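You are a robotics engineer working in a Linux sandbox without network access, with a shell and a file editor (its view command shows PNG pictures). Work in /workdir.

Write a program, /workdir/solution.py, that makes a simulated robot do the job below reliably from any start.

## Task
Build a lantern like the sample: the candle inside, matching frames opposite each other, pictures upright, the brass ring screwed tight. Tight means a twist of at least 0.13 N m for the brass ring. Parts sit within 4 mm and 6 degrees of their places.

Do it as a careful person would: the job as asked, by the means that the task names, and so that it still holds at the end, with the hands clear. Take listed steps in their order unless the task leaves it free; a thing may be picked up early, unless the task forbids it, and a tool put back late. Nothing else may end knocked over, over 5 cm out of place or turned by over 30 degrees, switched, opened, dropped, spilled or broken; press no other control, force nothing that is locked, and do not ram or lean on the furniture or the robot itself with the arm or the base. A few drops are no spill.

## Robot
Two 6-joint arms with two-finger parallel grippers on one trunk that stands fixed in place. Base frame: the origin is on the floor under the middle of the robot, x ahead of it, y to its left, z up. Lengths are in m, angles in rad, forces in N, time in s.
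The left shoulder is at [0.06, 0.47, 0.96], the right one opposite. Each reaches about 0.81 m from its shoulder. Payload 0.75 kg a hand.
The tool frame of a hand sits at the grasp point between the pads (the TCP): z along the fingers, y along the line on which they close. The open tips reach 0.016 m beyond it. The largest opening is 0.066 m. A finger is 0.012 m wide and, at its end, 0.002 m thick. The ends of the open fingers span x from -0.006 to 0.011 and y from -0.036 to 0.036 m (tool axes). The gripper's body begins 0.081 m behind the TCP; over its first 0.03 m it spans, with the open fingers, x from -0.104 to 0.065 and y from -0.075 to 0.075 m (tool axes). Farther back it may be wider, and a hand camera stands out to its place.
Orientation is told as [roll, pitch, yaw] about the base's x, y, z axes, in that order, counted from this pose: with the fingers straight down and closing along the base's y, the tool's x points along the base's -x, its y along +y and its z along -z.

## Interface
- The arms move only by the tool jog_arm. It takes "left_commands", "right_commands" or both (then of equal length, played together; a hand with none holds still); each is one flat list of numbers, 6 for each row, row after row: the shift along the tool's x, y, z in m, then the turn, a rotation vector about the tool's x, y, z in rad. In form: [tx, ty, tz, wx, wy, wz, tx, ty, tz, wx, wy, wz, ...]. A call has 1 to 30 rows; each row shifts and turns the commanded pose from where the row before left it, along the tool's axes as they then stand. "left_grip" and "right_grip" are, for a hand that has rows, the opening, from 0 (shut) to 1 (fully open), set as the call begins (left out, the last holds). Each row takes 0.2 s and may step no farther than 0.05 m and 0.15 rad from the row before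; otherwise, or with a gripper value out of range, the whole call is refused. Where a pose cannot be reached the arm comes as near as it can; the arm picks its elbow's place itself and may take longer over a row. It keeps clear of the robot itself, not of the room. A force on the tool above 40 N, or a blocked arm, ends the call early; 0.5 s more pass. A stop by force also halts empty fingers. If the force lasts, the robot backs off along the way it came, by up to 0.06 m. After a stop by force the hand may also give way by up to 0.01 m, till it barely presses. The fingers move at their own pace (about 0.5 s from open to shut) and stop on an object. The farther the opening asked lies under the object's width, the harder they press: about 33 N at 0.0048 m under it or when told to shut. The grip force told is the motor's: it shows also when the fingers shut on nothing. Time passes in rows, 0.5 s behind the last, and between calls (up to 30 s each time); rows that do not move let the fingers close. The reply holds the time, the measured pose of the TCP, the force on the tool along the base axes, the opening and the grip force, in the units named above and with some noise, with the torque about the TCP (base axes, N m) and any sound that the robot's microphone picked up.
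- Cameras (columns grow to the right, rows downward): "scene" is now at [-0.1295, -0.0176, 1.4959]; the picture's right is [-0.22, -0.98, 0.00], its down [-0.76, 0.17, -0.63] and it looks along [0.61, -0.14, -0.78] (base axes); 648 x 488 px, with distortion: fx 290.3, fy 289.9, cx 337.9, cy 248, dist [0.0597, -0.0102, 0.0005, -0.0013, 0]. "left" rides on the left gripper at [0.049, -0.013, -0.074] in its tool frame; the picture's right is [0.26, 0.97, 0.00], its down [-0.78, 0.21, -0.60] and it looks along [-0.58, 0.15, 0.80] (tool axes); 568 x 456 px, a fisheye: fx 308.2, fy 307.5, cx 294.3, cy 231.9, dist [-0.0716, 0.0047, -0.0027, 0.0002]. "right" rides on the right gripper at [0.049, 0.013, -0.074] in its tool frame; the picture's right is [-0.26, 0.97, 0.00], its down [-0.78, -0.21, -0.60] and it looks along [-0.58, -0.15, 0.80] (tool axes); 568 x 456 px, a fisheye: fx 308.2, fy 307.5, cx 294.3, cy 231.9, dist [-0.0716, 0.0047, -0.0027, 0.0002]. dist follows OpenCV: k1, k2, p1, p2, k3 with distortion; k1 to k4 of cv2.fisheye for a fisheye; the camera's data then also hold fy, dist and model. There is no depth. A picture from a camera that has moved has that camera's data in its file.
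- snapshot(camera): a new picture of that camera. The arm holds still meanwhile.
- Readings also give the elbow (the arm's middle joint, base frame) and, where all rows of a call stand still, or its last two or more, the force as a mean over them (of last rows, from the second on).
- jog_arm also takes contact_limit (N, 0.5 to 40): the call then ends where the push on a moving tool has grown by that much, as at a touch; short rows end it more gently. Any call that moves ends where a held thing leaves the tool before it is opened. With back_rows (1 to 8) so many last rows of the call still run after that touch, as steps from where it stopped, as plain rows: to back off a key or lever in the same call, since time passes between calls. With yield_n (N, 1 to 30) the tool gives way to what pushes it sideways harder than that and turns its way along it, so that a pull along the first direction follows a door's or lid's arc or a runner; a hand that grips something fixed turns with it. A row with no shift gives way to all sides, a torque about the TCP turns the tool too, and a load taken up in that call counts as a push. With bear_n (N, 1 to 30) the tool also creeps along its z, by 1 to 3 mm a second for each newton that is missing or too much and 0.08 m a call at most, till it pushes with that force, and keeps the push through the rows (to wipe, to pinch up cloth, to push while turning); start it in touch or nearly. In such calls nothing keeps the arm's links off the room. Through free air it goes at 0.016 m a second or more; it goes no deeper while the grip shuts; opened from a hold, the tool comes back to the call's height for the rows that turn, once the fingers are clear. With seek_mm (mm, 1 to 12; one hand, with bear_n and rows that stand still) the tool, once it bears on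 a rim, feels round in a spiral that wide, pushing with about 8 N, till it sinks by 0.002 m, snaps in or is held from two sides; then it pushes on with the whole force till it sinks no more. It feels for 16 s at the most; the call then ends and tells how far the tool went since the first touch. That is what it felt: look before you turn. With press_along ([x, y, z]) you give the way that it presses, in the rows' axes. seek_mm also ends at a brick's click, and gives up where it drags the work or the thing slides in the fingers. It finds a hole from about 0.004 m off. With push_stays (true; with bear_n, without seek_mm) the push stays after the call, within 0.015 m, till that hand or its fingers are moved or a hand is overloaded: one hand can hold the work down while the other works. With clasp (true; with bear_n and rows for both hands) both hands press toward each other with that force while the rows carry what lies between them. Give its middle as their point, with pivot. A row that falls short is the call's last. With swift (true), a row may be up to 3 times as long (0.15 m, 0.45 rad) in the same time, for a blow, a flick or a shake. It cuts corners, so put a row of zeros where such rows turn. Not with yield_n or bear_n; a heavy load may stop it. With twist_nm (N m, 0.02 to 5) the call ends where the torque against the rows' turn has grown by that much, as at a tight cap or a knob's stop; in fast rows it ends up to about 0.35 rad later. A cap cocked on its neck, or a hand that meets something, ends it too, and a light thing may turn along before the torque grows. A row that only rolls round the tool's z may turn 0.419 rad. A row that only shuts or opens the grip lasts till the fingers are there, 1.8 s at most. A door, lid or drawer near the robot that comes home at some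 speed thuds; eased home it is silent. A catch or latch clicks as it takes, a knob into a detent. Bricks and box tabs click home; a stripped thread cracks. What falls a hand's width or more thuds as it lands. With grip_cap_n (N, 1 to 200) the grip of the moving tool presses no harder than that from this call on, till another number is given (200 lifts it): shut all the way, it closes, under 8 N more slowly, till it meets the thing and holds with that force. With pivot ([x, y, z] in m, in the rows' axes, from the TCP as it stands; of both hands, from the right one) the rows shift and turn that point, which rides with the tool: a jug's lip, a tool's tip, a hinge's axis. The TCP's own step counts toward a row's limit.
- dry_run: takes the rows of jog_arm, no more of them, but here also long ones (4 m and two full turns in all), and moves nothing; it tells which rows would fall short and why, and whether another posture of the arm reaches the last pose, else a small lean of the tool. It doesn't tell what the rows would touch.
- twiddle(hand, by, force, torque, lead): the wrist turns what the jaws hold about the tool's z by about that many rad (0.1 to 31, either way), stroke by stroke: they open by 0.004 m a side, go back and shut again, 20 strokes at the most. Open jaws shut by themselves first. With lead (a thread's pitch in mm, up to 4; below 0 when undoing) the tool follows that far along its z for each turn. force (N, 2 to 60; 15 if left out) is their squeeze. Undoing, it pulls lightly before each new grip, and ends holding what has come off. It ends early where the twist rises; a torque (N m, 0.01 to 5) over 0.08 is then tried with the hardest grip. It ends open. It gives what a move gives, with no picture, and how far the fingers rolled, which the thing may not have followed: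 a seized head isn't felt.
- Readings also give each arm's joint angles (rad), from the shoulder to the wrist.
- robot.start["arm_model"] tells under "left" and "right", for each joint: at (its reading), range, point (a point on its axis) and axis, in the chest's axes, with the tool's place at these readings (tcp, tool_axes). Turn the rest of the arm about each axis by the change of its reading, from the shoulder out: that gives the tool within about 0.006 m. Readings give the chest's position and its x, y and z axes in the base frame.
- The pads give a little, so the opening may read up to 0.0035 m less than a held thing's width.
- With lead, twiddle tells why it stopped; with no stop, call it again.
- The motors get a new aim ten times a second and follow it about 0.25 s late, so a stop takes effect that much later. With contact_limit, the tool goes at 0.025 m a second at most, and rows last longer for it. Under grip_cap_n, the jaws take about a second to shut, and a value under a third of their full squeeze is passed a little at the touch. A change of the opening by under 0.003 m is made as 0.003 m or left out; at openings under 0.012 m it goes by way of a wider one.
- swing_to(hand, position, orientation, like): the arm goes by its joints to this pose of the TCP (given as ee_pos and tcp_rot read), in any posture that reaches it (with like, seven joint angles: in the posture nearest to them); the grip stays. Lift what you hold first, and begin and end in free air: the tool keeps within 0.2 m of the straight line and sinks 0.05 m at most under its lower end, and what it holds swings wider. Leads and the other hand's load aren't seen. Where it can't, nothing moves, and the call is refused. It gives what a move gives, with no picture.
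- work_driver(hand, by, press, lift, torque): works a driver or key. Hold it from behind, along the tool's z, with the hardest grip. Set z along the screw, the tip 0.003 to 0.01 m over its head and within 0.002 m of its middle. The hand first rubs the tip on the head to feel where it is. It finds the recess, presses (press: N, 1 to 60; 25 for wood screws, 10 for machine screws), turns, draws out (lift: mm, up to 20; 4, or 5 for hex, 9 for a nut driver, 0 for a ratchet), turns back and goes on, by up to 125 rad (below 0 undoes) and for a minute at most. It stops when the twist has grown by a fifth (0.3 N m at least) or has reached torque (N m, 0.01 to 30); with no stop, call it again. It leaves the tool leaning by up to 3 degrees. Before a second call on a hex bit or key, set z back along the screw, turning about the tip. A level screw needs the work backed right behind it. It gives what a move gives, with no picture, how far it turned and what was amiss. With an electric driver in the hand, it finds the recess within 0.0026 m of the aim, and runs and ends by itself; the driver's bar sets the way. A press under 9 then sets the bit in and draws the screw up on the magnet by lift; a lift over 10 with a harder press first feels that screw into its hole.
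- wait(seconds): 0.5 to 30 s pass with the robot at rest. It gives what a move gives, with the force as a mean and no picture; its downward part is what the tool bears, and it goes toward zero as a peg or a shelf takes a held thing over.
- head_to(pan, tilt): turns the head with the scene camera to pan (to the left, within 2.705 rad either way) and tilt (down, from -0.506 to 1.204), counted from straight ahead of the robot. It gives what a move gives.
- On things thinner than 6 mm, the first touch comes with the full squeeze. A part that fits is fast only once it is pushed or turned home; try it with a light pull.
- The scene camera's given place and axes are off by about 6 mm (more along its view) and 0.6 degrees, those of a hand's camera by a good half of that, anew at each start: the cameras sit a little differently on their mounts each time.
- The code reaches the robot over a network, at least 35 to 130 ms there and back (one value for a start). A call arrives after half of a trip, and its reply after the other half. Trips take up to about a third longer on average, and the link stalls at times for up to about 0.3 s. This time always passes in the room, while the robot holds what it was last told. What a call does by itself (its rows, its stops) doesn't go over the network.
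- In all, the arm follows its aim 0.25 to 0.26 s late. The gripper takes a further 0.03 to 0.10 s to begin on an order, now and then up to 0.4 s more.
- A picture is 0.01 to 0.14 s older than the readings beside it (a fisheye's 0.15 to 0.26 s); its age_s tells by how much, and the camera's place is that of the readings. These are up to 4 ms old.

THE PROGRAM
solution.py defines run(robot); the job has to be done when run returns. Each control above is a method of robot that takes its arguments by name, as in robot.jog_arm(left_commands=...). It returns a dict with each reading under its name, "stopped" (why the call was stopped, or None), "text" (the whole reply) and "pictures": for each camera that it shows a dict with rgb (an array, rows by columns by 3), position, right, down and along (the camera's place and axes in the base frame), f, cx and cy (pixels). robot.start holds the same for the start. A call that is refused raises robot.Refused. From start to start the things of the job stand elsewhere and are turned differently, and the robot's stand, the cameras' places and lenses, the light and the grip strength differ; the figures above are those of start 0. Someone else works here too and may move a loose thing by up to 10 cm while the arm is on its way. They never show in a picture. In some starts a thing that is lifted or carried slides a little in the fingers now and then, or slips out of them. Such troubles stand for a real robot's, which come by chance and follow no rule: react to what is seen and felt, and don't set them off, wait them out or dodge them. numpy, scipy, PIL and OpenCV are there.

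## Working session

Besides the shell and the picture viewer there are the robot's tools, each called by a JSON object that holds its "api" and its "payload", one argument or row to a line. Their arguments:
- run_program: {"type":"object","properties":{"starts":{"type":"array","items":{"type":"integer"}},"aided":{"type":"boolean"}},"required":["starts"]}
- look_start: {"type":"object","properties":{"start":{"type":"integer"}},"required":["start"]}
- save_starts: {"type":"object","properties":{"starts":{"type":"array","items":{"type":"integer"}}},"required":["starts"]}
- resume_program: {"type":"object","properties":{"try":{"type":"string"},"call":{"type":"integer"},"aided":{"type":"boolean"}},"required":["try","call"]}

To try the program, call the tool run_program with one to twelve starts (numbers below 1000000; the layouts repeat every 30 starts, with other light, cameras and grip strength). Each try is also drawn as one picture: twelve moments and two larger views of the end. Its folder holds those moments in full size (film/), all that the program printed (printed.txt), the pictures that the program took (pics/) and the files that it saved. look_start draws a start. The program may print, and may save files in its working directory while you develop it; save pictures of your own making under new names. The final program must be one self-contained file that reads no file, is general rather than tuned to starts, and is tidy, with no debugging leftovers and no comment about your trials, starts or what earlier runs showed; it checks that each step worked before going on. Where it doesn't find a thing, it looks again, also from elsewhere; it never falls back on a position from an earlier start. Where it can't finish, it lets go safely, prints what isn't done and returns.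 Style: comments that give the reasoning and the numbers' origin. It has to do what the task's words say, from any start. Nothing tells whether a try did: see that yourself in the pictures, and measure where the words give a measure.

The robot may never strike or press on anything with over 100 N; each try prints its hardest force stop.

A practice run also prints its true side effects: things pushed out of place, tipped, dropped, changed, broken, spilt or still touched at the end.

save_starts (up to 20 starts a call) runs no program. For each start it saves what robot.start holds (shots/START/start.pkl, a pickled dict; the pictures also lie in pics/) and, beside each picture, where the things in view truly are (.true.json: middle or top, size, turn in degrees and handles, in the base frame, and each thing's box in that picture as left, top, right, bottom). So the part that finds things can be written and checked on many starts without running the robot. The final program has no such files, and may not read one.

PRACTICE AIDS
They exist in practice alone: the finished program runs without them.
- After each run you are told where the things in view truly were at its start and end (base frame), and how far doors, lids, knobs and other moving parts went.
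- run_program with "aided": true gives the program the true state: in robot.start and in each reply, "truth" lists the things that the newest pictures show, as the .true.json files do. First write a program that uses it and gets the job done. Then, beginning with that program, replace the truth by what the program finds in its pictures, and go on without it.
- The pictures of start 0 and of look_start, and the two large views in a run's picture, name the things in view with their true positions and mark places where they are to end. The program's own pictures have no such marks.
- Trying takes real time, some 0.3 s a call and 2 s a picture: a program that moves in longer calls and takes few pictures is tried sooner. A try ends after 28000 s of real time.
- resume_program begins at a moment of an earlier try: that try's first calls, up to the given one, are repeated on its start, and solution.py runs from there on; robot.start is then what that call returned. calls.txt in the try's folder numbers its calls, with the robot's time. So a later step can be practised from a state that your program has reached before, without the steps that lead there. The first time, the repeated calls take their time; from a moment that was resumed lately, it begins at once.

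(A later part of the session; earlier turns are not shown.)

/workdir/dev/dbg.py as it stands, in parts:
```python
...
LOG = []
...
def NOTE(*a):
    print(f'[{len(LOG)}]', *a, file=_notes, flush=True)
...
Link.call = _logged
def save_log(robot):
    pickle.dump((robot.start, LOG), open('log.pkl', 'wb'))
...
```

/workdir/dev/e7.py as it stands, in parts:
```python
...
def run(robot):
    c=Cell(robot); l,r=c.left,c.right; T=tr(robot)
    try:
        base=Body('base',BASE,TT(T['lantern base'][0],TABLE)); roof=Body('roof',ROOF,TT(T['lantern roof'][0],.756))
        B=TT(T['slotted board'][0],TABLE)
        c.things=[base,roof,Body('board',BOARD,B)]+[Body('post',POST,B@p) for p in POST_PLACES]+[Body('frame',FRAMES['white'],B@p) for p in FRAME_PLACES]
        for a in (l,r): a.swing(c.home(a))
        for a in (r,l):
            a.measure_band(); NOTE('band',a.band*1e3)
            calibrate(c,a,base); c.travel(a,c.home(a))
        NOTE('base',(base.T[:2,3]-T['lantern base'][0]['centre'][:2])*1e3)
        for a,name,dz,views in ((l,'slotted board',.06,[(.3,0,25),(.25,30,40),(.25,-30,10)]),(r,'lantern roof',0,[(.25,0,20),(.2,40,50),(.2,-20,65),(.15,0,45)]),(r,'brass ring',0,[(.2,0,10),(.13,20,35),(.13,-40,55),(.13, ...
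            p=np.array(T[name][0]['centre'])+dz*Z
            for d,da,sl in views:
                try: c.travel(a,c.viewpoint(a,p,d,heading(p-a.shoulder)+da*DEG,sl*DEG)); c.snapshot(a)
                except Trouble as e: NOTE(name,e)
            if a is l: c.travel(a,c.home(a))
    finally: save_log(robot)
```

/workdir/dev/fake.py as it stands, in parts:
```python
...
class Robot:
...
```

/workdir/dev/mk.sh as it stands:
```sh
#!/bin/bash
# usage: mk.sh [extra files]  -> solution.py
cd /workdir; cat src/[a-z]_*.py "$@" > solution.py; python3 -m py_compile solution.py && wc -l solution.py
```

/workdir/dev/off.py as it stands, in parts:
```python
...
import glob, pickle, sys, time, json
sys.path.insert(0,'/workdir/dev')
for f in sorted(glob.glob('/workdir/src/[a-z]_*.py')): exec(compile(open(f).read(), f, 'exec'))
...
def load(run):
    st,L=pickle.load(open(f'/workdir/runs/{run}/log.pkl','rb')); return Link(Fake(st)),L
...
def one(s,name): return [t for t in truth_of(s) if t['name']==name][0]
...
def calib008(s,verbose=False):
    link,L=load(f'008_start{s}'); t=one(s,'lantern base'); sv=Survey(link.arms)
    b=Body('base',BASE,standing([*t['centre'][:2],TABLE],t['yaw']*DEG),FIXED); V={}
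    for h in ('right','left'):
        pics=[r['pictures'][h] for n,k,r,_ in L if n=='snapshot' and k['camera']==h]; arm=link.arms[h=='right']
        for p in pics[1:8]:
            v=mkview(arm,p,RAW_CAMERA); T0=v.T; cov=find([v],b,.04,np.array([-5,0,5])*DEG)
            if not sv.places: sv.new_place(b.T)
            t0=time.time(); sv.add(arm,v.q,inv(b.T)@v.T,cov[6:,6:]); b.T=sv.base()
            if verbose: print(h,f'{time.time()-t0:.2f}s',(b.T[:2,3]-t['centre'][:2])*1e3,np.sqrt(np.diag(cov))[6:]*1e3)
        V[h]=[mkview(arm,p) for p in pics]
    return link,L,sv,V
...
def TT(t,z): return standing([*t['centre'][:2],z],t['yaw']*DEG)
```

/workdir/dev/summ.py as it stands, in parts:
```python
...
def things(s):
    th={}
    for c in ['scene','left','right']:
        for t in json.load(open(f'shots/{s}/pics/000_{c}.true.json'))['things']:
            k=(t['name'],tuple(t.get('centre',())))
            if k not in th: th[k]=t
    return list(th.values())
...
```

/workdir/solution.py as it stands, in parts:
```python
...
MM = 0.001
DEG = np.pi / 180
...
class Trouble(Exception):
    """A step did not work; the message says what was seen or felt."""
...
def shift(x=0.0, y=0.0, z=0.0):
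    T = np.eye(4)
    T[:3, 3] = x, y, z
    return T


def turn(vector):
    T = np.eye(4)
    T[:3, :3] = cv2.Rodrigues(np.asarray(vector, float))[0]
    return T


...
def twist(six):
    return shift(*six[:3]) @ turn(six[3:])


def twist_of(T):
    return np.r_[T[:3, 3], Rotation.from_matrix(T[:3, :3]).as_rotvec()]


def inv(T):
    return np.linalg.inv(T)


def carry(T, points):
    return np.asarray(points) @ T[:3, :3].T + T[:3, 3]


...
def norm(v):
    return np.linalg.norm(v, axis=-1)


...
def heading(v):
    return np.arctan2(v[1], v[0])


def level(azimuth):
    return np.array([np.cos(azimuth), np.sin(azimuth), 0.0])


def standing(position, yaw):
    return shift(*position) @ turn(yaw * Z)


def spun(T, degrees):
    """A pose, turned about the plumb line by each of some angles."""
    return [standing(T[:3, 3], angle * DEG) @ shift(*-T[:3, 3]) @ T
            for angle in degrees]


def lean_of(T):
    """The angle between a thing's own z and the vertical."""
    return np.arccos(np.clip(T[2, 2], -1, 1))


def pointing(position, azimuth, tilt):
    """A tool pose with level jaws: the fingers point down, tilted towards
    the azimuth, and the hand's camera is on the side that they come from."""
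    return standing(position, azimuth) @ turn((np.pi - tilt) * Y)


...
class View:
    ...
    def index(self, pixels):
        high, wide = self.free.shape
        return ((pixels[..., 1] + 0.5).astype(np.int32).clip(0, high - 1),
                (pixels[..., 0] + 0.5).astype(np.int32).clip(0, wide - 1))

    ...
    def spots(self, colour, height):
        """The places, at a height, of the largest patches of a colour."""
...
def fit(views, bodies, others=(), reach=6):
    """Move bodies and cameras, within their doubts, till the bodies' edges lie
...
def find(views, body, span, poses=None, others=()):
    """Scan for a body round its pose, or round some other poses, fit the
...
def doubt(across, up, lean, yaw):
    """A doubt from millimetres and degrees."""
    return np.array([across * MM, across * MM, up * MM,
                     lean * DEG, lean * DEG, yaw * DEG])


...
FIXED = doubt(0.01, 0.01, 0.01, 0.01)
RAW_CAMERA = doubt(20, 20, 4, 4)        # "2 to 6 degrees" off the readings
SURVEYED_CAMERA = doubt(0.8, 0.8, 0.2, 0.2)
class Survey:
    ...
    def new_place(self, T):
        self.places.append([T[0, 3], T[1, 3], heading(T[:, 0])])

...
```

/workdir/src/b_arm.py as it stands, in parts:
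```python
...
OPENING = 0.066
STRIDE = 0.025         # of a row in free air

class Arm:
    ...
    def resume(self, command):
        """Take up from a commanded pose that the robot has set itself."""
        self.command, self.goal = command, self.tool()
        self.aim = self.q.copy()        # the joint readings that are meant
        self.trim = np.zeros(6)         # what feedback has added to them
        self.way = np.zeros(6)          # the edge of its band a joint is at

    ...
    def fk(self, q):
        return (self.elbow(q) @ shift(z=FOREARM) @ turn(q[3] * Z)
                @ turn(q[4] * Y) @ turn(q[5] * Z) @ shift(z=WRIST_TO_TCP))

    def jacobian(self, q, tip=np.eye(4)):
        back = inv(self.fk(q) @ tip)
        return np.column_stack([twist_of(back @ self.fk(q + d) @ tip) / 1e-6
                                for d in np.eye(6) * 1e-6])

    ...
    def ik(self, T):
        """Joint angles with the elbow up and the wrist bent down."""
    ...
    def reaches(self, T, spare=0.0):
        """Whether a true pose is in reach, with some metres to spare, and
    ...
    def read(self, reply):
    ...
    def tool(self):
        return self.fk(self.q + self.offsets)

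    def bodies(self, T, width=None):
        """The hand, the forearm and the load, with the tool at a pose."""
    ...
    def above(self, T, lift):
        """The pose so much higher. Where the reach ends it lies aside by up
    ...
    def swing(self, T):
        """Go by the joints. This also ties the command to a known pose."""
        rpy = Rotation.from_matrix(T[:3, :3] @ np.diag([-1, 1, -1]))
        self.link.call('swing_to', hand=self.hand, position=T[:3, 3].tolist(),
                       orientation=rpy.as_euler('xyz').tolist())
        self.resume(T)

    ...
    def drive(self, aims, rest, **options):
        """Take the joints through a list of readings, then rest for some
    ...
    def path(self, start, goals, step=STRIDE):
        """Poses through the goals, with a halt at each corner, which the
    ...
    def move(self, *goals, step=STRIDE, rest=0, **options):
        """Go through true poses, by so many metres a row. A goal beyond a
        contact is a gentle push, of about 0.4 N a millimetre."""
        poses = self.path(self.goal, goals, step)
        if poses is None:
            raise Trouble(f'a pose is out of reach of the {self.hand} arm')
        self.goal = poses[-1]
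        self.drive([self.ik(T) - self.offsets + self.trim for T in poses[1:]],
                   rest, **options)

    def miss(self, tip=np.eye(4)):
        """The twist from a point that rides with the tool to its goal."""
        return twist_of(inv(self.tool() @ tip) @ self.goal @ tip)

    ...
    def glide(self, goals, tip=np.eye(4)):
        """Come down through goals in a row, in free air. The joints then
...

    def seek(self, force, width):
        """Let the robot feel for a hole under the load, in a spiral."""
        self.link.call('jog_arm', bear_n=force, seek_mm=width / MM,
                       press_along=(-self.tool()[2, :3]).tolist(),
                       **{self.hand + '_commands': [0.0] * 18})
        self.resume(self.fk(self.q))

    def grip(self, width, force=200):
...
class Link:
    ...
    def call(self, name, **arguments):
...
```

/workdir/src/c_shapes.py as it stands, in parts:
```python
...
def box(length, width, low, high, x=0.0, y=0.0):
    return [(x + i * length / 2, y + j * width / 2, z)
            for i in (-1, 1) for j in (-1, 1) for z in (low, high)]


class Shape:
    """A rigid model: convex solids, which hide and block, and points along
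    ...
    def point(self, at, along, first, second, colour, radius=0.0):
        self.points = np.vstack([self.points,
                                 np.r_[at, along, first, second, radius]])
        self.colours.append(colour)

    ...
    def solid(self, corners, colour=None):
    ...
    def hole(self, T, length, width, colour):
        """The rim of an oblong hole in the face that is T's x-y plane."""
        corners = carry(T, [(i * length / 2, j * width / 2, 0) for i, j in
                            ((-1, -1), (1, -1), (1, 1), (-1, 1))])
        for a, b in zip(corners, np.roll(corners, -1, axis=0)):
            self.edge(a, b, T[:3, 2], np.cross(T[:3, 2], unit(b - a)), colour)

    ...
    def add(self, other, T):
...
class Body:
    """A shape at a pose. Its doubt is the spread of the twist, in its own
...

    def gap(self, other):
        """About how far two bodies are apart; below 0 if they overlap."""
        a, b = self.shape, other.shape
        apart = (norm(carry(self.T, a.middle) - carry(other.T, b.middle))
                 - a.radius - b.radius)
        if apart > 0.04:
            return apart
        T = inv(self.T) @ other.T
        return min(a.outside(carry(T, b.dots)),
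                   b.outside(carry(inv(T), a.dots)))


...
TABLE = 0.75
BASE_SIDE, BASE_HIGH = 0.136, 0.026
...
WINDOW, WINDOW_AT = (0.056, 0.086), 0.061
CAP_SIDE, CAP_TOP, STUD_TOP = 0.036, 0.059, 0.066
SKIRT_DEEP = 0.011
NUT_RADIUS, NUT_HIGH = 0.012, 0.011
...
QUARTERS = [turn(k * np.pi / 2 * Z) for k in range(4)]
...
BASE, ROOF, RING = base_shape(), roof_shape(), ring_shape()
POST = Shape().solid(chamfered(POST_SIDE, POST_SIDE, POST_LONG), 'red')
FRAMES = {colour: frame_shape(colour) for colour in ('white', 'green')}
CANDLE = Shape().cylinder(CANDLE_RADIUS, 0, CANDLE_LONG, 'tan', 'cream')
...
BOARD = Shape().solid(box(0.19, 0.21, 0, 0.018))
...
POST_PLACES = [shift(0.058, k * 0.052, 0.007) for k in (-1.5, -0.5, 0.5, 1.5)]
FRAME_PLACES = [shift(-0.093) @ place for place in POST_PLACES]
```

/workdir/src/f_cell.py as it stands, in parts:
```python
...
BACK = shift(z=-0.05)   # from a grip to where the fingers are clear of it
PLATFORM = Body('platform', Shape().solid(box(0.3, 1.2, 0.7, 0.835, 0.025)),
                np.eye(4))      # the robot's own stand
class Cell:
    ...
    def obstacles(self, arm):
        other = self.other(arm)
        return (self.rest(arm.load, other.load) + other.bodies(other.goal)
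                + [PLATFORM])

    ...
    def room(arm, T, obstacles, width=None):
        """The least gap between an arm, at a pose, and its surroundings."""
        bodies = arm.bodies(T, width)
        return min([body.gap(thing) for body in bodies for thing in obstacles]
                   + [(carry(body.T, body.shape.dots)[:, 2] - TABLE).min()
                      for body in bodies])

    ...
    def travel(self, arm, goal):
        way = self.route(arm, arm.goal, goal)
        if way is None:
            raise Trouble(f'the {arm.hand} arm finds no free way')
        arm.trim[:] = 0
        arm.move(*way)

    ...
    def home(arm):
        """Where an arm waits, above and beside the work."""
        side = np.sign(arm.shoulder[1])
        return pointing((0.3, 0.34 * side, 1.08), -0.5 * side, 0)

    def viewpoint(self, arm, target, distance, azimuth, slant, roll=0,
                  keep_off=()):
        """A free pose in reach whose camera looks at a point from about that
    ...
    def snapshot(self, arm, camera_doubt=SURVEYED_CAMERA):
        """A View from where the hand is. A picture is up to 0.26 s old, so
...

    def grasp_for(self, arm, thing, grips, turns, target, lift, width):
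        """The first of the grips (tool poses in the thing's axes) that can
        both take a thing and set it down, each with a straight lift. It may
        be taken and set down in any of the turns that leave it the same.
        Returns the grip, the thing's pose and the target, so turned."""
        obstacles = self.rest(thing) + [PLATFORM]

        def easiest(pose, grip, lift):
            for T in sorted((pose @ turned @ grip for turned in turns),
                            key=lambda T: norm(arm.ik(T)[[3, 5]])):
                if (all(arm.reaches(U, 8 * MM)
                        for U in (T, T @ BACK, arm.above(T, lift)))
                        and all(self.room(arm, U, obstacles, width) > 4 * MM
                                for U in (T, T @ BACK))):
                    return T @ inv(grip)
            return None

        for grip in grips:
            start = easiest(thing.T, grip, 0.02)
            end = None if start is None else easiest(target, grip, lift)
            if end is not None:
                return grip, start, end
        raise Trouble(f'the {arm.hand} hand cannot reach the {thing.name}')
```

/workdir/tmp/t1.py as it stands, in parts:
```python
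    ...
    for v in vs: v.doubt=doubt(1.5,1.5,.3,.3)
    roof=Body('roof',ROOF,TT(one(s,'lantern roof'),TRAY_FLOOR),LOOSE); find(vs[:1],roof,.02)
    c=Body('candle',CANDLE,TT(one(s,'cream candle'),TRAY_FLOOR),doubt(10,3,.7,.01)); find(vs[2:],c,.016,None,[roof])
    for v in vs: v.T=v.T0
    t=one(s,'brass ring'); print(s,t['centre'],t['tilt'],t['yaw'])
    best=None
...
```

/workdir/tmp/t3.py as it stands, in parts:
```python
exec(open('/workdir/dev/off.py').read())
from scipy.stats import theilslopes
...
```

```bash
cd /workdir; python3 - <<'E'
p='src/b_arm.py'; s=open(p).read()
s=s.replace('''    def seek(self, force, width):
        """Let the robot feel for a hole under the load, in a spiral."""
        self.link.call('jog_arm', bear_n=force, seek_mm=width / MM,
                       press_along=(-self.tool()[2, :3]).tolist(),
                       **{self.hand + '_commands': [0.0] * 18})
        self.resume(self.fk(self.q))
''','''    def press(self, force):
        """Bear straight down on what the tool touches, from now on. A lower
        goal would also shove it outward, by 0.6 mm a millimetre; so each
        joint is set back by just the torque that this force asks of it."""
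        J = self.jacobian(self.q)[:3]
        self.push = -force * self.tool()[2, :3] @ J / STIFFNESS
        self.move(self.goal, rest=2)
''')
s=s.replace("STRIDE = 0.025 ","STIFFNESS = np.array([300, 265, 227, 100, 100, 100])    # N m a radian\nSTRIDE = 0.025 ")
s=s.replace("        self.way = np.zeros(6) ","        self.push = np.zeros(6)         # and what makes the tool press\n        self.way = np.zeros(6) ")
s=s.replace("""        self.drive([self.ik(T) - self.offsets + self.trim for T in poses[1:]],
                   rest, **options)""","""        extra = self.trim + self.push - self.offsets
        self.drive([self.ik(T) + extra for T in poses[1:]], rest, **options)""")
open(p,'w').write(s)
p='src/c_shapes.py'; s=open(p).read()
s=s.replace("0.036, 0.059, 0.066","0.036, 0.059, 0.067")
s=s.replace('''    def gap(self, other):''','''    def whole(self, doubt):
        """This body and its riders as one."""
        shape = Shape().add(self.shape, np.eye(4))
        for rider, place in self.riders.items():
            shape.add(rider.shape, place)
        return Body(self.name, shape, self.T, doubt)

    def gap(self, other):''')
open(p,'w').write(s)
p='src/f_cell.py'; s=open(p).read()
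i=s.index('    def grasp_for(')
s=s[:i]+'''    def easiest(self, arm, thing, poses, grip, lift, width):
        """Of a thing's poses, the one in which a grip (a tool pose in the
        thing's axes) is free, can lift it so far, and bends the wrist least."""
        obstacles = self.rest(thing, *thing.riders) + [PLATFORM]
        for pose in sorted(poses, key=lambda T: norm(arm.ik(T @ grip)[[3, 5]])):
            T = pose @ grip
            if (all(arm.reaches(U, 8 * MM)
                    for U in (T, T @ BACK, arm.above(T, lift)))
                    and all(self.room(arm, U, obstacles, width) > 4 * MM
                            for U in (T, T @ BACK))):
                return pose
        return None

    def grasp_for(self, arms, thing, grips, starts, ends, lift, width):
        """The first grip with which an arm can take a thing in one of the
        poses `starts` and set it down in one of the `ends`. Returns the arm,
        the grip and these two poses."""
        for grip, arm in itertools.product(grips, arms):
            start = self.easiest(arm, thing, starts, grip, 0.02, width)
            if start is not None:
                end = self.easiest(arm, thing, ends, grip, lift, width)
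                if end is not None:
                    return arm, grip, start, end
        raise Trouble(f'no hand can get at the {thing.name}')
'''
s=s.replace("""        return (self.rest(arm.load, other.load) + other.bodies(other.goal)
                + [PLATFORM])""","""        held = [body for load in (arm.load, other.load) if load
                for body in (load, *load.riders)]
        return self.rest(*held) + other.bodies(other.goal) + [PLATFORM]""")
open(p,'w').write(s)
E
cat > src/g_job.py <<'E'

# ------------------------------------------------------------------ the job
TRAY_FLOOR = 0.756
LOOSE = doubt(10, 3, 0.7, 8)    # a thing at rest, as one arm sees it
TUMBLED = doubt(6, 6, 15, 20)
# The pads leave a held thing free only in their own plane, its x-z plane.
IN_HAND = np.r_[3 * MM, 1 * MM, 2 * MM, 0.4 * DEG, 2 * DEG, 0.4 * DEG]
OTHER_CAMERA = doubt(4, 4, 0.7, 0.7)
SURE = 0.5                      # true fits have support over 0.65, false 0.3
SMALL_TURNS = (-6, 0, 6)
# Distance, azimuth, slant and roll of the pictures that calibrate an arm.
SURVEY_VIEWS = [(0.25, 0, 10, 0), (0.22, 35, 35, 0), (0.22, -35, 35, 0),
                (0.25, 0, 45, 0), (0.22, 0, 20, 70), (0.22, 0, 20, -70)]
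SEARCH_VIEWS = [(0.33, 0, 15), (0.33, -40, 30), (0.33, 40, 30), (0.42, 0, 5)]
HALVES = QUARTERS[::2]


def ring_rests(spot):
    """The poses in which the ring may rest: on its nut, or on its side, where
    the eye droops by some 10 degrees and may lean on something."""
    middle = shift(spot[0], spot[1], TRAY_FLOOR + 0.008)
    return spun(shift(spot[0], spot[1], TRAY_FLOOR), range(0, 180, 20)) + [
        T @ turn(roll * DEG * Z) @ shift(z=-0.02) for roll in range(0, 180, 36)
        for T in spun(middle @ turn(100 * DEG * X), range(0, 360, 15))]


def tilted(point, azimuths=(0,)):
    """Grips at a point, from the upright one to those that reach farther."""
    return [pointing(point, azimuth, tilt * DEG) for azimuth in azimuths
            for tilt in (0, 10, 15, 20, 25, 30, 35, 40, 45, -20, -30, -40)]


class Job(Cell):

    def look_at(self, arm, point, distance, azimuth=0, slant=20, roll=0,
                camera_doubt=FIXED):
        """Take a View of a point. Angles are in degrees, the azimuth counted
        from the way out from the shoulder."""
        self.travel(arm, self.viewpoint(
            arm, point, distance, heading(point - arm.shoulder) + azimuth * DEG,
            slant * DEG, roll * DEG))
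        return self.snapshot(arm, camera_doubt)

    def first_sight(self, arm):
        base = self.base
        view = self.look_at(arm, base.T[:3, 3], 0.38, camera_doubt=RAW_CAMERA)
        base.doubt = FIXED
        cov = find([view], base, 0.16, spun(base.T, range(0, 90, 6)))
        NOTE('first', base.support, base.T[:3, 3])
        if not self.survey.places:
            self.survey.new_place(base.T)
        base.T = min((base.T @ quarter for quarter in QUARTERS), key=lambda T:
                     norm(twist_of(inv(self.survey.base()) @ T)[3:]))
        self.survey.add(arm, arm.q, inv(base.T) @ view.T, cov[6:, 6:])
        base.T = self.survey.base()

    def calibrate(self, arm):
        base = self.base
        self.first_sight(arm)
        for place in SURVEY_VIEWS:
            view = self.look_at(arm, carry(base.T, BASE_HIGH * Z), *place,
                                RAW_CAMERA)
            cov = find([view], base, 0.04, spun(base.T, SMALL_TURNS))
            NOTE('calib', round(base.support, 2))
            self.survey.add(arm, arm.q, inv(base.T) @ view.T, cov[6:, 6:])
            base.T = self.survey.base()

    def search(self, arm, thing, span, turns):
        """Look for a thing within a span of its pose, from one place after
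        another."""
        guess = thing.T
        for place in SEARCH_VIEWS:
            view = self.look_at(arm, carry(guess, thing.shape.middle), *place)
            find([view], thing, span, spun(guess, turns), self.rest(thing))
            NOTE('search', thing.name, round(thing.support, 2), thing.T[:3, 3] * 1e3)
            if thing.support > SURE:
                return
        thing.T = guess
        raise Trouble(f'the {thing.name} is not to be seen')

    def find_ring(self):
        arm, ring = self.right, self.ring
        guess = carry(ring.T, RING.middle)
        ring.doubt = TUMBLED
        for place in SEARCH_VIEWS:
            view = self.look_at(arm, guess, *place)
            for spot in sorted(view.spots('brass', TRAY_FLOOR + 0.01), key=lambda spot: norm(spot - guess)):
                if norm(spot - guess) > 0.25: continue
                find([view], ring, 0.016, ring_rests(spot), self.rest(ring))
                NOTE('ring spot', spot * 1e3, round(ring.support, 2))
                if ring.support > 0.4:
                    views = [self.look_at(arm, spot, 0.18, azimuth, 25, 0, SURVEYED_CAMERA) for azimuth in (-50, 30)]
                    find(views, ring, 0.016, ring_rests(spot), self.rest(ring))
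                    NOTE('ring', round(ring.support, 2), carry(ring.T, 0.0237 * Z) * 1e3, lean_of(ring.T) / DEG)
                    if ring.support > SURE:
                        return
        raise Trouble('the ring is not to be seen')

    def find_rack(self):
        arm = self.left
        self.board = Body('board', BOARD, standing(
            self.base.T[:3, 3] + 0.24 * Y, -np.pi / 2))
        self.stock = self.board.riders = {Body('post', POST, None): T for T in POST_PLACES}
        for colour, T in zip(['white'] * 2 + ['green'] * 2, FRAME_PLACES):
            self.stock[Body(colour + ' frame', FRAMES[colour], None)] = T
        rack = self.board.whole(LOOSE)
        view = self.look_at(arm, rack.T[:3, 3] + 0.06 * Z, 0.33)
        find([view], rack, 0.08, spun(rack.T, range(-16, 17, 4)))
        NOTE('rack', rack.support, rack.T[:3, 3])
        self.board.T = rack.T
        self.things += [*self.stock, self.board]

    def measure(self, arm, thing, thing_doubt=LOOSE, span=0.012):
        view = self.snapshot(arm, FIXED)
        was = thing.T
        if thing in self.stock:
            # A post alone shows its turn only to 4 degrees, enough to wedge
            # it in its hole. The row of parts shows it to a tenth of that.
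            rack = self.board.whole(LOOSE)
            find([view], rack, span, None, self.rest(self.board, *self.stock))
            self.board.T = rack.T
            thing.doubt = doubt(1, 0.3, 0.3, 0.1)
            NOTE('rack', round(rack.support, 2))
            fit([view], [thing], self.rest(thing), 4)
        else:
            thing.doubt = thing_doubt
            find([view], thing, span, None, self.rest(thing))
        NOTE('measure', thing.name, round(thing.support, 2),
             twist_of(inv(was) @ thing.T) * 1e3)

    def take(self, arm, thing, grip, opening, thing_doubt=LOOSE):
        """Come down on a thing with open jaws, and shut them on it."""
        arm.grip(opening)
        self.travel(arm, thing.T @ grip @ BACK)
        self.measure(arm, thing, thing_doubt)
        arm.glide([thing.T @ grip @ shift(z=-back) for back in (0.03, 0.01, 0)])
        NOTE('take miss', arm.miss() * 1e3)
        arm.grip(0)
        # The jaws bring the thing to their middle and square it to them.
        off = twist_of(inv(thing.T @ grip) @ arm.tool()) * [1, 0, 1, 0, 1, 0]
        arm.load, arm.hold = thing, inv(grip @ twist(off))
        NOTE('width', arm.width, arm.squeeze)

    def release(self, arm, opening):
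        thing = arm.load
        thing.T = arm.tool() @ arm.hold
        arm.grip(opening)
        arm.load = None
        arm.goal = arm.tool()
        arm.move(arm.goal @ BACK, step=0.012)

    def bring_base(self):
        arm, base = self.right, self.base
        front = carry(self.board.T, BOARD.dots)[:, 0].min()
        spot = Body('spot', BASE, standing(
            (front + 0.04, self.board.T[1, 3] - 0.25, TABLE), 0))
        while spot.gap(self.board) > 0.012:
            spot.T = shift(y=2 * MM) @ spot.T
        grips = sorted(tilted((0, 0.031, 0.034), (0, np.pi)),
                       key=lambda T: T[2, 2])
        _, grip, base.T, end = self.grasp_for(
            [arm], base, grips, [base.T @ q for q in QUARTERS],
            [spot.T @ q for q in QUARTERS], 0.06, 0.032)
        self.take(arm, base, grip, 0.032)
        end = min((end @ quarter for quarter in QUARTERS if arm.reaches(end @ quarter @ grip, 8 * MM)), key=lambda T: norm(twist_of(inv(base.T) @ T)[3:]))
        arm.move(shift(z=3 * MM) @ arm.goal, shift(z=3 * MM) @ end @ grip,
                 end @ grip, step=0.01)
        self.release(arm, 0.032)
        self.measure(arm, base)
        base.T = min((base.T @ quarter for quarter in QUARTERS),
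                     key=lambda T: abs(heading(T[:, 0])))

    def watch(self, arm, target, low, slant=45):
        """Bring the other hand's camera to where it sees a target, clear of
        an arm that will come down to the pose `low`."""
        other = self.other(arm)
        self.travel(other, self.viewpoint(
            other, target, 0.27, heading(target - other.shoulder), slant * DEG, 0,
            arm.bodies(arm.goal) + arm.bodies(low) + arm.bodies(low @ BACK)))

    def sight(self, arm, part, seat, part_doubt):
        """Find a part and its seat as both hands see them, in this arm's
        terms. The other arm's terms differ by up to 5 mm, so its camera is
        first placed by the seat."""
        own = self.snapshot(arm, FIXED)
        side = self.snapshot(self.other(arm), OTHER_CAMERA)
        whole = seat.whole(FIXED)
        others = self.rest(part, seat, *seat.riders)
        was = part.T, seat.T, side.T
        part.doubt = part_doubt
        find([side], whole, 0.012, None, others + [part])
        side.T, whole.T = seat.T @ inv(whole.T) @ side.T, seat.T
        whole.doubt = LOOSE
        for reach in (10, 5):
            fit([own, side], [part, whole], others, reach)
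        seat.T = whole.T
        NOTE('sight', round(part.support, 2), twist_of(inv(was[0]) @ part.T) * 1e3, round(whole.support, 2), twist_of(inv(was[1]) @ seat.T) * 1e3, twist_of(inv(was[2]) @ side.T) * 1e3)

    def sight_load(self, arm, seat):
        arm.load.T = arm.tool() @ arm.hold
        self.sight(arm, arm.load, seat, IN_HAND)
        arm.hold = inv(arm.tool()) @ arm.load.T

    def insert(self, arm, place, deep, lift, slant=45):
        """Set the load into its hole, whose floor is at `place` on the base."""
        def pose(height):
            return (self.base.T @ place @ shift(z=deep + height)
                    @ inv(arm.hold))

        def foot():
            return twist_of(inv(self.base.T @ place @ shift(z=deep))
                            @ arm.tool() @ arm.hold)

        self.travel(arm, arm.above(pose(-deep), lift))
        self.watch(arm, carry(self.base.T @ place, min(0.05, 0.1 - place[2, 3]) * Z), pose(-deep), slant)
        self.sight_load(arm, self.base)
        arm.glide([arm.above(pose(-deep), deep + h) for h in
                   np.r_[np.arange(lift - deep - 0.01, 0.025, -0.03), 0.018]], arm.hold)
        for peck in range(8):
            self.sight_load(arm, self.base)
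            aside = shift(*0.12 * MM * peck * level(2.4 * peck))
            arm.glide([aside @ pose(h * MM) for h in (12, 7, 3)], arm.hold)
            NOTE('hover', foot() * 1e3)
            arm.move(aside @ pose(-4 * MM), step=1 * MM, rest=1)
            NOTE('try', peck, foot() * 1e3)
            if foot()[2] < -1.2 * MM:
                arm.move(pose(-deep / 2 - 2 * MM), step=2 * MM, rest=1)
                NOTE('half', foot() * 1e3)
            if foot()[2] < -0.3 * deep:
                arm.move(pose(-deep - 2 * MM), step=2 * MM, rest=1)
                NOTE('down', foot() * 1e3)
            if foot()[2] < -0.55 * deep:
                return
            arm.move(pose(0.018), step=0.006)
        raise Trouble('does not go in')

    def mount(self, part, place, deep, lift, grips, turns, opening, arms, slant=45):
        arm, grip, part.T, end = self.grasp_for(
            arms, part, grips, [part.T @ T for T in turns],
            [self.base.T @ place @ T for T in turns], lift, opening)
        NOTE('=====', part.name, arm.hand, 'tilt', round(np.arccos(-grip[2, 2]) / DEG), grip[0, 3])
        place = inv(self.base.T) @ end
        other = self.other(arm)
        if norm(other.goal[:3, 3] - self.home(other)[:3, 3]) > 0.02:
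            self.travel(other, self.home(other))
        if part in self.stock:
            self.stock[part] = inv(self.board.T) @ part.T
        self.take(arm, part, grip, opening, doubt(10, 3, 0.7, 0.01) if part.shape is CANDLE else LOOSE)
        self.stock.pop(part, None)
        start = arm.goal
        arm.move(shift(z=0.02) @ start, step=0.005)
        NOTE('lifted', (arm.tool() - arm.goal)[:3, 3] * 1e3, arm.force)
        self.insert(arm, place, deep, lift, slant)
        self.release(arm, opening)
        part.T = self.base.T @ place
        self.sight(arm, part, self.base, doubt(2, 2, 1, 0.5))
        NOTE('final', twist_of(inv(self.base.T @ place) @ part.T) * 1e3)
        self.base.riders[part] = place

    def stand_ring(self, spot):
        """A lying ring is taken by its nut with the hand tilted over the eye,
        and set down with the hand tilted the other way. Where there is no
        room for that, it is first laid down afresh."""
        arm, ring, opening = self.right, self.ring, 0.044
        for _ in range(4):
            droop = lean_of(ring.T)
            if droop < 15 * DEG:
                return
            nut = carry(ring.T, NUT_HIGH / 2 * Z)
            here = standing(nut, heading(-ring.T[:, 2]))
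            in_nut = inv(here) @ ring.T

            def grips(*tilts):
                return [inv(in_nut) @ pointing((0, 0, 0), 0, tilt * DEG) @ turn(roll * DEG * Z) @ shift(z=-0.01)
                        for tilt, roll in tilts]

            slanted = grips((47, 0), (41, 180))
            upright = [T @ in_nut for T in spun(shift(*spot + 9 * MM * Z) @ turn(88 * DEG * Y), range(0, 360, 15))]
            lying = [T @ in_nut for T in spun(shift(*spot + NUT_RADIUS * Z), range(0, 360, 15))]
            try:
                _, grip, _, end = self.grasp_for([arm], ring, slanted, [ring.T], upright, 0.05, opening)
            except Trouble:
                _, _, end, _ = self.grasp_for([arm], ring, slanted, lying, upright, 0.05, opening)
                _, grip, _, end = self.grasp_for([arm], ring, grips((0, 0), (0, 180)), [ring.T], [end], 0.05, opening)
            NOTE('===== ring', 'tilt', round(np.arccos(-(ring.T @ grip)[2, 2]) / DEG), round(lean_of(end) / DEG))
            self.take(arm, ring, grip, opening, doubt(3, 3, 2, 5))
            arm.move(shift(z=0.05) @ arm.goal, step=0.01)
            self.travel(arm, shift(z=0.03) @ end @ inv(arm.hold))
            arm.glide([shift(z=h * MM) @ end @ inv(arm.hold) for h in (15, 6, -2)], arm.hold)
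            NOTE('set', arm.miss() * 1e3, arm.width)
            self.release(arm, opening)
            self.find_ring()
        raise Trouble('the ring does not stand up')

    def start_ring(self):
        """Set the ring on the stud."""
        arm, ring, roof = self.right, self.ring, self.roof
        ring.T = standing(ring.T[:3, 3], heading(ring.T[:, 0]))
        _, grip, ring.T, _ = self.grasp_for(
            [arm], ring, [pointing((0, 0, 0.029), 0, 0)], [ring.T @ T for T in HALVES], [ring.T], 0.02, 0.03)
        self.take(arm, ring, grip, 0.03)
        arm.move(shift(z=0.09) @ arm.goal, step=0.01)

        def pose(height, yaw):
            return standing(carry(roof.T, (STUD_TOP + height) * Z), yaw) @ inv(arm.hold)

        def foot():
            return twist_of(inv(standing(carry(roof.T, STUD_TOP * Z), yaw)) @ arm.tool() @ arm.hold)

        # The jaws close along the other camera's line of sight.
        yaw = heading(roof.T[:3, 3] - self.left.shoulder) + np.pi / 2
        yaw = min((yaw, yaw + np.pi), key=lambda y: abs(arm.ik(pose(0, y))[5] + np.pi / 2))
        self.travel(arm, pose(0.03, yaw))
        self.watch(arm, carry(roof.T, STUD_TOP * Z), pose(0, yaw), 65)
        self.sight_load(arm, roof)
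        arm.glide([pose(0.02, yaw), pose(0.012, yaw)], arm.hold)
        for peck in range(10):
            self.sight_load(arm, roof)
            aside = shift(*0.12 * MM * peck * level(2.4 * peck))
            arm.glide([aside @ pose(h * MM, yaw) for h in (8, 5, 2)], arm.hold)
            NOTE('hover', foot() * 1e3)
            arm.move(aside @ pose(-4 * MM, yaw), step=1 * MM, rest=1)
            NOTE('try', peck, foot() * 1e3)
            self.sight_load(arm, roof)
            NOTE('seen', foot() * 1e3)
            if foot()[2] < -1.5 * MM and norm(foot()[:2]) < 1.2 * MM:
                return yaw
            arm.move(pose(0.012, yaw), step=0.006)
        raise Trouble('the ring does not go on the stud')
E
cat > dev/setup.py <<'E'
def setup(job):
    l,r=job.left,job.right
    for a in (l,r): a.swing(job.home(a))
    job.stock={}
    job.base=Body('base',BASE,standing((.42,-.04,TABLE),0))
    unknown=Body('unknown',Shape().solid(box(1,2,.7,.875,.7)),np.eye(4)); job.things=[unknown]
    job.calibrate(l); 
    rest=job.rest
    job.find_rack(); job.travel(l,job.home(l)); job.calibrate(r)
    keep=Body('keep',Shape().solid(box(.6,.4,.7,1.01,.45,-.65)),np.eye(4)); job.things.append(keep)
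    b=job.base.T[:3,3]
    roof=job.roof=Body('roof',ROOF,standing((b[0],b[1]-.29,TRAY_FLOOR),0),LOOSE)
    job.rest=lambda *but: rest(*but) if not any(x in (roof,sample,candle) for x in but) else [t for t in rest(*but) if t not in (unknown,keep)]
    sample=Body('sample',ROOF,None,LOOSE); candle=job.candle=Body('candle',CANDLE,None,doubt(10,3,.7,.01))
    job.search(r,roof,.12,range(0,90,7))
    sample.T=standing((*(roof.T[:2,3]-[0,.21]),.897),0); job.search(r,sample,.12,range(0,90,7))
    sample.shape=Shape().add(ROOF,np.eye(4)).add(RING,shift(z=CAP_TOP)).solid(box(.14,.14,-.147,0))
    job.things.remove(unknown); job.things.remove(keep); job.things+=[job.base,roof,sample]; job.rest=rest
    candle.T=standing((*(roof.T[:2,3]+[.03,.125]),TRAY_FLOOR),0); job.search(r,candle,.12,[0]); job.things.append(candle)
    job.ring=Body('ring',RING,standing((*(roof.T[:2,3]+[-.04,.125]),TRAY_FLOOR),0))
E
cat > dev/e11.py <<'E'
def run(robot):
    job=Job(robot); l,r=job.left,job.right
    try:
        setup(job); roof,ring,candle=job.roof,job.ring,job.candle
        job.bring_base()
        spot=np.r_[candle.T[:2,3],TRAY_FLOOR]
        job.mount(candle,shift(z=BASE_HIGH-.008),.008,.04,tilted((0,0,.045)),[turn(k*DEG*Z) for k in range(0,360,15)],.056,[r])
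        job.travel(l,job.home(l))
        job.find_ring(); job.things.append(ring)
        job.stand_ring(spot)
        yaw=job.start_ring()
        axis=carry(roof.T,CAP_TOP*Z); hold=r.hold; r.trim[:]=0
        def pose(h,y): return standing(axis+h*Z,y)@inv(hold)
        def foot(): return twist_of(inv(standing(axis,yaw))@r.tool()@hold)*1e3
        h=.005; limits=[(5,.15),(8,.2),(12,.3),(18,.45),(25,.7)]; lim=0
        for stroke in range(18):
            F,tw=limits[lim]
            r.goal=r.tool(); r.move(pose(h-.001,yaw),rest=1); f0=foot(); r.press(F); NOTE('press',f0[:3],foot()[:3],r.force)
            stopped=False
            for k in range(1,4):
                try: r.move(pose(h-.001,yaw-k*60*DEG),step=.02 if lim==0 else .008,rest=1,twist_nm=tw)
                except Trouble: stopped=True
                NOTE('turn',stroke,k,F,tw,foot(),'lag',round(r.miss()[5]*1e3,1),r.force,r.torque,r.width)
                if stopped: NOTE(LOG[-1][2]['text'][:300]); break
            r.press(0); r.goal=r.tool()
            r.load=None; r.grip(.046)
            ring.T=r.tool()@hold; was=roof.T; job.sight(r,ring,roof,doubt(2,3,1,4)); rel=twist_of(inv(roof.T@shift(z=CAP_TOP))@ring.T)*1e3
            NOTE('   rel',rel,'roof',twist_of(inv(was)@roof.T)*1e3)
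            h=max(h-.0005,0)
            if stopped:
                lim+=1
                if lim==len(limits): break
                yaw=heading(ring.T[:,0]); 
                while r.ik(pose(0,yaw))[5]>0 : yaw+=np.pi
            cur=heading((r.goal@hold)[:,0])
            r.move(pose(h+.001,cur+((yaw-cur+.3)%(2*np.pi)-.3)/2),pose(h+.001,yaw),step=.035,rest=1); r.grip(0); r.load=ring
        r.move(shift(z=.08)@r.goal); job.snapshot(l)
        NOTE([t for t in LOG[-1][2].get('truth',[]) if 'ring' in t['name'] or 'roof' in t['name']])
    except Trouble as e: print('TROUBLE',e); NOTE('TROUBLE',e)
    finally: save_log(robot)
E
dev/mk.sh dev/dbg.py dev/setup.py dev/e11.py
cat > dev/dry.py <<'E'
# dry run of solution.py on the kinematic fake, with vision replaced by the truth
import os,sys,traceback; sys.path.insert(0,'/workdir/dev'); os.makedirs(f'/workdir/tmp/dry{sys.argv[1]}',exist_ok=True); os.chdir(f'/workdir/tmp/dry{sys.argv[1]}')
exec(open('/workdir/dev/off.py').read()); import fake
for s in map(int,sys.argv[1:]):
    ns={}; exec(compile(open('/workdir/solution.py').read(),'solution.py','exec'),ns); seen=set()
    def find_(views,body,*a,**k):
        n={'base':'lantern base','board':'slotted board','roof':'lantern roof','candle':'cream candle','ring':'brass ring','sample':'sample lantern'}.get(body.name)
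        if n and n not in seen:
            seen.add(n)
            if n=='sample lantern': body.T=TT(one(s,'lantern roof'),.897); body.T=shift(y=-.19)@body.T@turn(np.pi/4*Z)
            elif n=='brass ring':
                t=one(s,n); ns['RINGT']=body.T=standing(t['centre'],t['yaw']*DEG)@turn(t['tilt']*DEG*X)@shift(z=-.0237)
            else: body.T=TT(one(s,n),.756 if n in('lantern roof','cream candle') else .75) if s!=27 or n!='slotted board' else standing((.49,.2,.75),-1.57)
        elif n=='brass ring' and 5*DEG<lean_of(body.T)<30*DEG: body.T=standing((*body.T[:2,3],.756),heading(body.T[:,0]))
        body.support=1; return np.eye(12)*1e-4
    ns['find']=find_; ns['fit']=lambda v,b,*a,**k: [find_(v,x) for x in b][0]
    ns['View'].spots=lambda self,c,h:[np.array(one(s,'brass ring')['centre']) if 'brass ring' not in seen else ns['CELL'][0].ring.T[:3,3]]
    ns['Arm'].band=lambda self,q:(np.zeros(6),np.zeros(6)); ns['STIFFNESS']=1e9; ns['save_log']=lambda r:0
    t0=time.time(); R=fake.Robot(s,ns,None)
    try: ns['run'](R)
    except Exception: traceback.print_exc()
    print(s,'calls',R.n,round(time.time()-t0,1),' '.join(l.split('=====')[1].strip().replace('tilt ','').replace('-0.0','').replace(' 0.0','').replace('left','L').replace('right','R').replace('white ','').replace('green ','')+',' for l in open(ns['_notes'].name) if '=====' in l),flush=True)
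E
python3 dev/dry.py 0 1 2
```

```text
1552 solution.py
0 calls 306 4.0 candle R 0,
1 calls 347 4.6 candle R 0, ring 0 104, ring 47 16,
2 calls 378 4.9 candle R 0, ring 41 11,
```

{"api": "run_program", "payload": {
  "starts": [30,31,32,37],
  "aided": true
}}

```text
start 30: the program ran to its end; ended at 807 s after 416 calls; force stops 0; side effects: none; picture: runs/016_start30/film.png
truly, at the start (base frame, m): lantern base middle [0.422, -0.083, 0.763], turned 156.0 degrees; square post middle [0.377, 0.089, 0.815], turned -82.0 degrees; tree frame middle [0.365, 0.181, 0.814], turned -82.0 degrees; square post middle [0.429, 0.096, 0.815], turned -82.0 degrees; tree frame middle [0.416, 0.188, 0.814], turned -82.0 degrees; square post middle [0.48, 0.103, 0.815], turned -82.0 degrees; star frame middle [0.468, 0.195, 0.814], turned -82.0 degrees; square post middle [0.532, 0.11, 0.815], turned -82.0 degrees; star frame middle [0.52, 0.202, 0.814], turned -82.0 degrees; cream candle middle [0.471, -0.267, 0.786], turned -91.0 degrees; lantern roof middle [0.43, -0.392, 0.789], turned -91.0 degrees; brass ring middle [0.391, -0.266, 0.78], turned -91.0 degrees; slotted board middle [0.447, 0.157, 0.759], turned -82.0 degrees; lantern parts tray middle [0.43, -0.352, 0.755], turned -91.0 degrees
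truly, at the end (base frame, m): lantern base middle [0.474, -0.043, 0.763], turned 155.0 degrees; square post middle [0.377, 0.089, 0.815], turned -82.0 degrees; tree frame middle [0.365, 0.181, 0.814], turned -82.0 degrees; tree frame middle [0.416, 0.188, 0.814], turned -82.0 degrees; star frame middle [0.468, 0.195, 0.814], turned -82.0 degrees; square post middle [0.532, 0.11, 0.815], turned -82.0 degrees; star frame middle [0.52, 0.202, 0.814], turned -82.0 degrees; cream candle middle [0.375, -0.027, 0.78], turned -62.0 degrees; lantern roof middle [0.389, -0.384, 0.789], turned -143.0 degrees; brass ring middle [0.389, -0.384, 0.838], turned 152.0 degrees; lantern parts tray middle [0.399, -0.363, 0.755], turned -114.0 degrees; sample lantern middle [0.438, -0.594, 0.877], turned -90.0 degrees; masking tape scrap middle [0.576, -0.368, 0.751], turned 131.0 degrees; stirring stick middle [0.7, -0.505, 0.751], turned -8.0 degrees; bottom left frame tab middle [0.667, -0.128, 0.768], turned to 92.0 degrees (shut 0.0, open 100.0); slotted board middle [0.447, 0.157, 0.759], turned -82.0 degrees
truly, parts that move: upper left frame tab turns from 0 (shut) to 100 (open) degrees: -0 at the start, -0 to -0 on the way, -0 at the end; bottom right frame tab turns from 0 (shut) to 100 (open) degrees: -0 at the start, -0 to -0 on the way, -0 at the end; bottom left frame tab turns from 0 (shut) to 100 (open) degrees: 92 at the start, 92 to 92 on the way, 92 at the end; lower right frame tab turns from 0 (shut) to 100 (open) degrees: -0 at the start, -0 to -0 on the way, -0 at the end

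start 31: the program crashed; ended at 186 s after 113 calls; force stops 0; side effects: none; picture: runs/016_start31/film.png
truly, at the start (base frame, m): lantern base middle [0.349, -0.062, 0.763], turned -103.0 degrees; square post middle [0.265, 0.117, 0.815], turned -84.0 degrees; tree frame middle [0.256, 0.21, 0.814], turned -84.0 degrees; square post middle [0.317, 0.123, 0.815], turned -84.0 degrees; tree frame middle [0.307, 0.215, 0.814], turned -84.0 degrees; square post middle [0.369, 0.129, 0.815], turned -84.0 degrees; star frame middle [0.359, 0.221, 0.814], turned -84.0 degrees; square post middle [0.421, 0.134, 0.815], turned -84.0 degrees; star frame middle [0.411, 0.227, 0.814], turned -84.0 degrees; cream candle middle [0.386, -0.216, 0.786], turned -180.0 degrees; lantern roof middle [0.335, -0.335, 0.789], turned -88.0 degrees; brass ring middle [0.299, -0.21, 0.764], turned -41.0 degrees; lantern parts tray middle [0.333, -0.295, 0.755], turned -88.0 degrees; slotted board middle [0.337, 0.183, 0.759], turned -84.0 degrees; masking tape scrap middle [0.476, -0.318, 0.751], turned 131.0 degrees; craft spatula middle [0.676, -0.144, 0.77], turned 26.0 degrees
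truly, at the end (base frame, m): lantern base middle [0.376, -0.011, 0.763], turned -104.0 degrees; square post middle [0.265, 0.117, 0.815], turned -84.0 degrees; tree frame middle [0.256, 0.21, 0.814], turned -84.0 degrees; square post middle [0.317, 0.123, 0.815], turned -84.0 degrees; tree frame middle [0.307, 0.215, 0.814], turned -84.0 degrees; square post middle [0.369, 0.129, 0.815], turned -84.0 degrees; star frame middle [0.359, 0.221, 0.814], turned -84.0 degrees; square post middle [0.421, 0.134, 0.815], turned -84.0 degrees; star frame middle [0.411, 0.227, 0.814], turned -84.0 degrees; cream candle middle [0.28, 0.012, 0.78], turned -164.0 degrees; lantern roof middle [0.335, -0.335, 0.789], turned -88.0 degrees; brass ring middle [0.299, -0.21, 0.764], turned -41.0 degrees; lantern parts tray middle [0.333, -0.295, 0.755], turned -88.0 degrees; masking tape scrap middle [0.476, -0.318, 0.751], turned 131.0 degrees; sample lantern middle [0.389, -0.569, 0.877], turned -82.0 degrees; slotted board middle [0.337, 0.183, 0.759], turned -84.0 degrees
truly, parts that move: lower left frame tab turns from 0 (shut) to 100 (open) degrees: 92 at the start, 92 to 92 on the way, 92 at the end; bottom right frame tab turns from 0 (shut) to 100 (open) degrees: -0 at the start, -0 to -0 on the way, -0 at the end; lower right frame tab turns from 0 (shut) to 100 (open) degrees: -0 at the start, -0 to -0 on the way, -0 at the end; bottom left frame tab turns from 0 (shut) to 100 (open) degrees: 92 at the start, 92 to 92 on the way, 92 at the end
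solution.py:1410: RuntimeWarning: invalid value encountered in arccos
  NOTE('===== ring', 'tilt', round(np.arccos(-(ring.T @ grip)[2, 2]) / DEG), round(lean_of(end) / DEG))
Traceback (most recent call last):
  File "solution.py", line 1522, in run
    job.stand_ring(spot)
    ~~~~~~~~~~~~~~^^^^^^
  File "solution.py", line 1410, in stand_ring
    NOTE('===== ring', 'tilt', round(np.arccos(-(ring.T @ grip)[2, 2]) / DEG), round(lean_of(end) / DEG))
                               ~~~~~^^^^^^^^^^^^^^^^^^^^^^^^^^^^^^^^^^^^^^^^^
ValueError: cannot convert float NaN to integer

start 32: the program ran to its end; ended at 702 s after 346 calls; force stops 0; side effects: none; picture: runs/016_start32/film.png
truly, at the start (base frame, m): lantern base middle [0.346, -0.104, 0.763], turned 64.0 degrees; square post middle [0.28, 0.079, 0.815], turned -91.0 degrees; tree frame middle [0.282, 0.172, 0.814], turned -91.0 degrees; square post middle [0.332, 0.078, 0.815], turned -91.0 degrees; tree frame middle [0.334, 0.171, 0.814], turned -91.0 degrees; square post middle [0.384, 0.077, 0.815], turned -91.0 degrees; star frame middle [0.386, 0.17, 0.814], turned -91.0 degrees; square post middle [0.436, 0.077, 0.815], turned -91.0 degrees; star frame middle [0.438, 0.17, 0.814], turned -91.0 degrees; cream candle middle [0.357, -0.262, 0.786], turned -102.0 degrees; lantern roof middle [0.351, -0.391, 0.789], turned -88.0 degrees; brass ring middle [0.461, -0.294, 0.759], turned 176.0 degrees; slotted board middle [0.359, 0.136, 0.759], turned -91.0 degrees; masking tape scrap middle [0.493, 0.171, 0.752], turned -155.0 degrees; lantern parts tray middle [0.349, -0.351, 0.755], turned -88.0 degrees; masking tape scrap middle [0.476, -0.368, 0.751], turned 131.0 degrees
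truly, at the end (base frame, m): lantern base middle [0.289, -0.042, 0.763], turned 88.0 degrees; square post middle [0.28, 0.079, 0.815], turned -91.0 degrees; tree frame middle [0.282, 0.172, 0.814], turned -91.0 degrees; square post middle [0.332, 0.078, 0.815], turned -91.0 degrees; tree frame middle [0.334, 0.171, 0.814], turned -91.0 degrees; square post middle [0.384, 0.077, 0.815], turned -91.0 degrees; star frame middle [0.386, 0.17, 0.814], turned -91.0 degrees; star frame middle [0.438, 0.17, 0.814], turned -91.0 degrees; cream candle middle [0.289, -0.043, 0.794], turned -75.0 degrees; lantern roof middle [0.342, -0.384, 0.789], turned -132.0 degrees; brass ring middle [0.342, -0.384, 0.838], turned -20.0 degrees; lantern parts tray middle [0.347, -0.36, 0.755], turned -102.0 degrees; masking tape scrap middle [0.476, -0.368, 0.751], turned 131.0 degrees; sample lantern middle [0.355, -0.618, 0.877], turned -80.0 degrees; stirring stick middle [0.6, -0.505, 0.751], turned -8.0 degrees; craft spatula middle [0.676, -0.194, 0.77], turned 26.0 degrees
truly, parts that move: lower left frame tab turns from 0 (shut) to 100 (open) degrees: 92 at the start, 92 to 92 on the way, 92 at the end; bottom right frame tab turns from 0 (shut) to 100 (open) degrees: -0 at the start, -0 to -0 on the way, -0 at the end; lower right frame tab turns from 0 (shut) to 100 (open) degrees: -0 at the start, -0 to -0 on the way, -0 at the end; bottom left frame tab turns from 0 (shut) to 100 (open) degrees: 92 at the start, 92 to 92 on the way, 92 at the end
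TROUBLE a pose is out of reach of the right arm

start 37: the program ran to its end; ended at 856 s after 432 calls; force stops 0; side effects: none; picture: runs/016_start37/film.png
truly, at the start (base frame, m): lantern base middle [0.416, -0.098, 0.763], turned 28.0 degrees; square post middle [0.379, 0.082, 0.815], turned -81.0 degrees; tree frame middle [0.364, 0.173, 0.814], turned -81.0 degrees; square post middle [0.43, 0.09, 0.815], turned -81.0 degrees; tree frame middle [0.415, 0.182, 0.814], turned -81.0 degrees; square post middle [0.482, 0.098, 0.815], turned -81.0 degrees; star frame middle [0.467, 0.19, 0.814], turned -81.0 degrees; square post middle [0.533, 0.106, 0.815], turned -81.0 degrees; star frame middle [0.518, 0.198, 0.814], turned -81.0 degrees; cream candle middle [0.438, -0.268, 0.786], turned 8.0 degrees; lantern roof middle [0.423, -0.398, 0.789], turned -89.0 degrees; brass ring middle [0.501, -0.263, 0.766], turned 39.0 degrees; slotted board middle [0.447, 0.151, 0.759], turned -81.0 degrees; masking tape scrap middle [0.593, 0.171, 0.752], turned -155.0 degrees; lantern parts tray middle [0.423, -0.358, 0.755], turned -89.0 degrees
truly, at the end (base frame, m): lantern base middle [0.361, -0.048, 0.763], turned 0.0 degrees; square post middle [0.379, 0.082, 0.815], turned -81.0 degrees; tree frame middle [0.364, 0.173, 0.814], turned -81.0 degrees; square post middle [0.43, 0.09, 0.815], turned -81.0 degrees; tree frame middle [0.415, 0.182, 0.814], turned -81.0 degrees; square post middle [0.482, 0.098, 0.815], turned -81.0 degrees; star frame middle [0.467, 0.19, 0.814], turned -81.0 degrees; square post middle [0.533, 0.106, 0.815], turned -81.0 degrees; star frame middle [0.518, 0.198, 0.814], turned -81.0 degrees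; cream candle middle [0.361, -0.049, 0.794], turned 38.0 degrees; lantern roof middle [0.389, -0.402, 0.789], turned -158.0 degrees; brass ring middle [0.389, -0.402, 0.838], turned 133.0 degrees; lantern parts tray middle [0.405, -0.382, 0.755], turned -128.0 degrees; masking tape scrap middle [0.576, -0.368, 0.751], turned 131.0 degrees; sample lantern middle [0.496, -0.595, 0.877], turned -91.0 degrees; stirring stick middle [0.7, -0.505, 0.751], turned -8.0 degrees
truly, parts that move: lower right frame tab turns from 0 (shut) to 100 (open) degrees: -0 at the start, -0 to -0 on the way, -0 at the end; bottom left frame tab turns from 0 (shut) to 100 (open) degrees: 92 at the start, 92 to 92 on the way, 92 at the end; bottom right frame tab turns from 0 (shut) to 100 (open) degrees: -0 at the start, -0 to -0 on the way, -0 at the end
```

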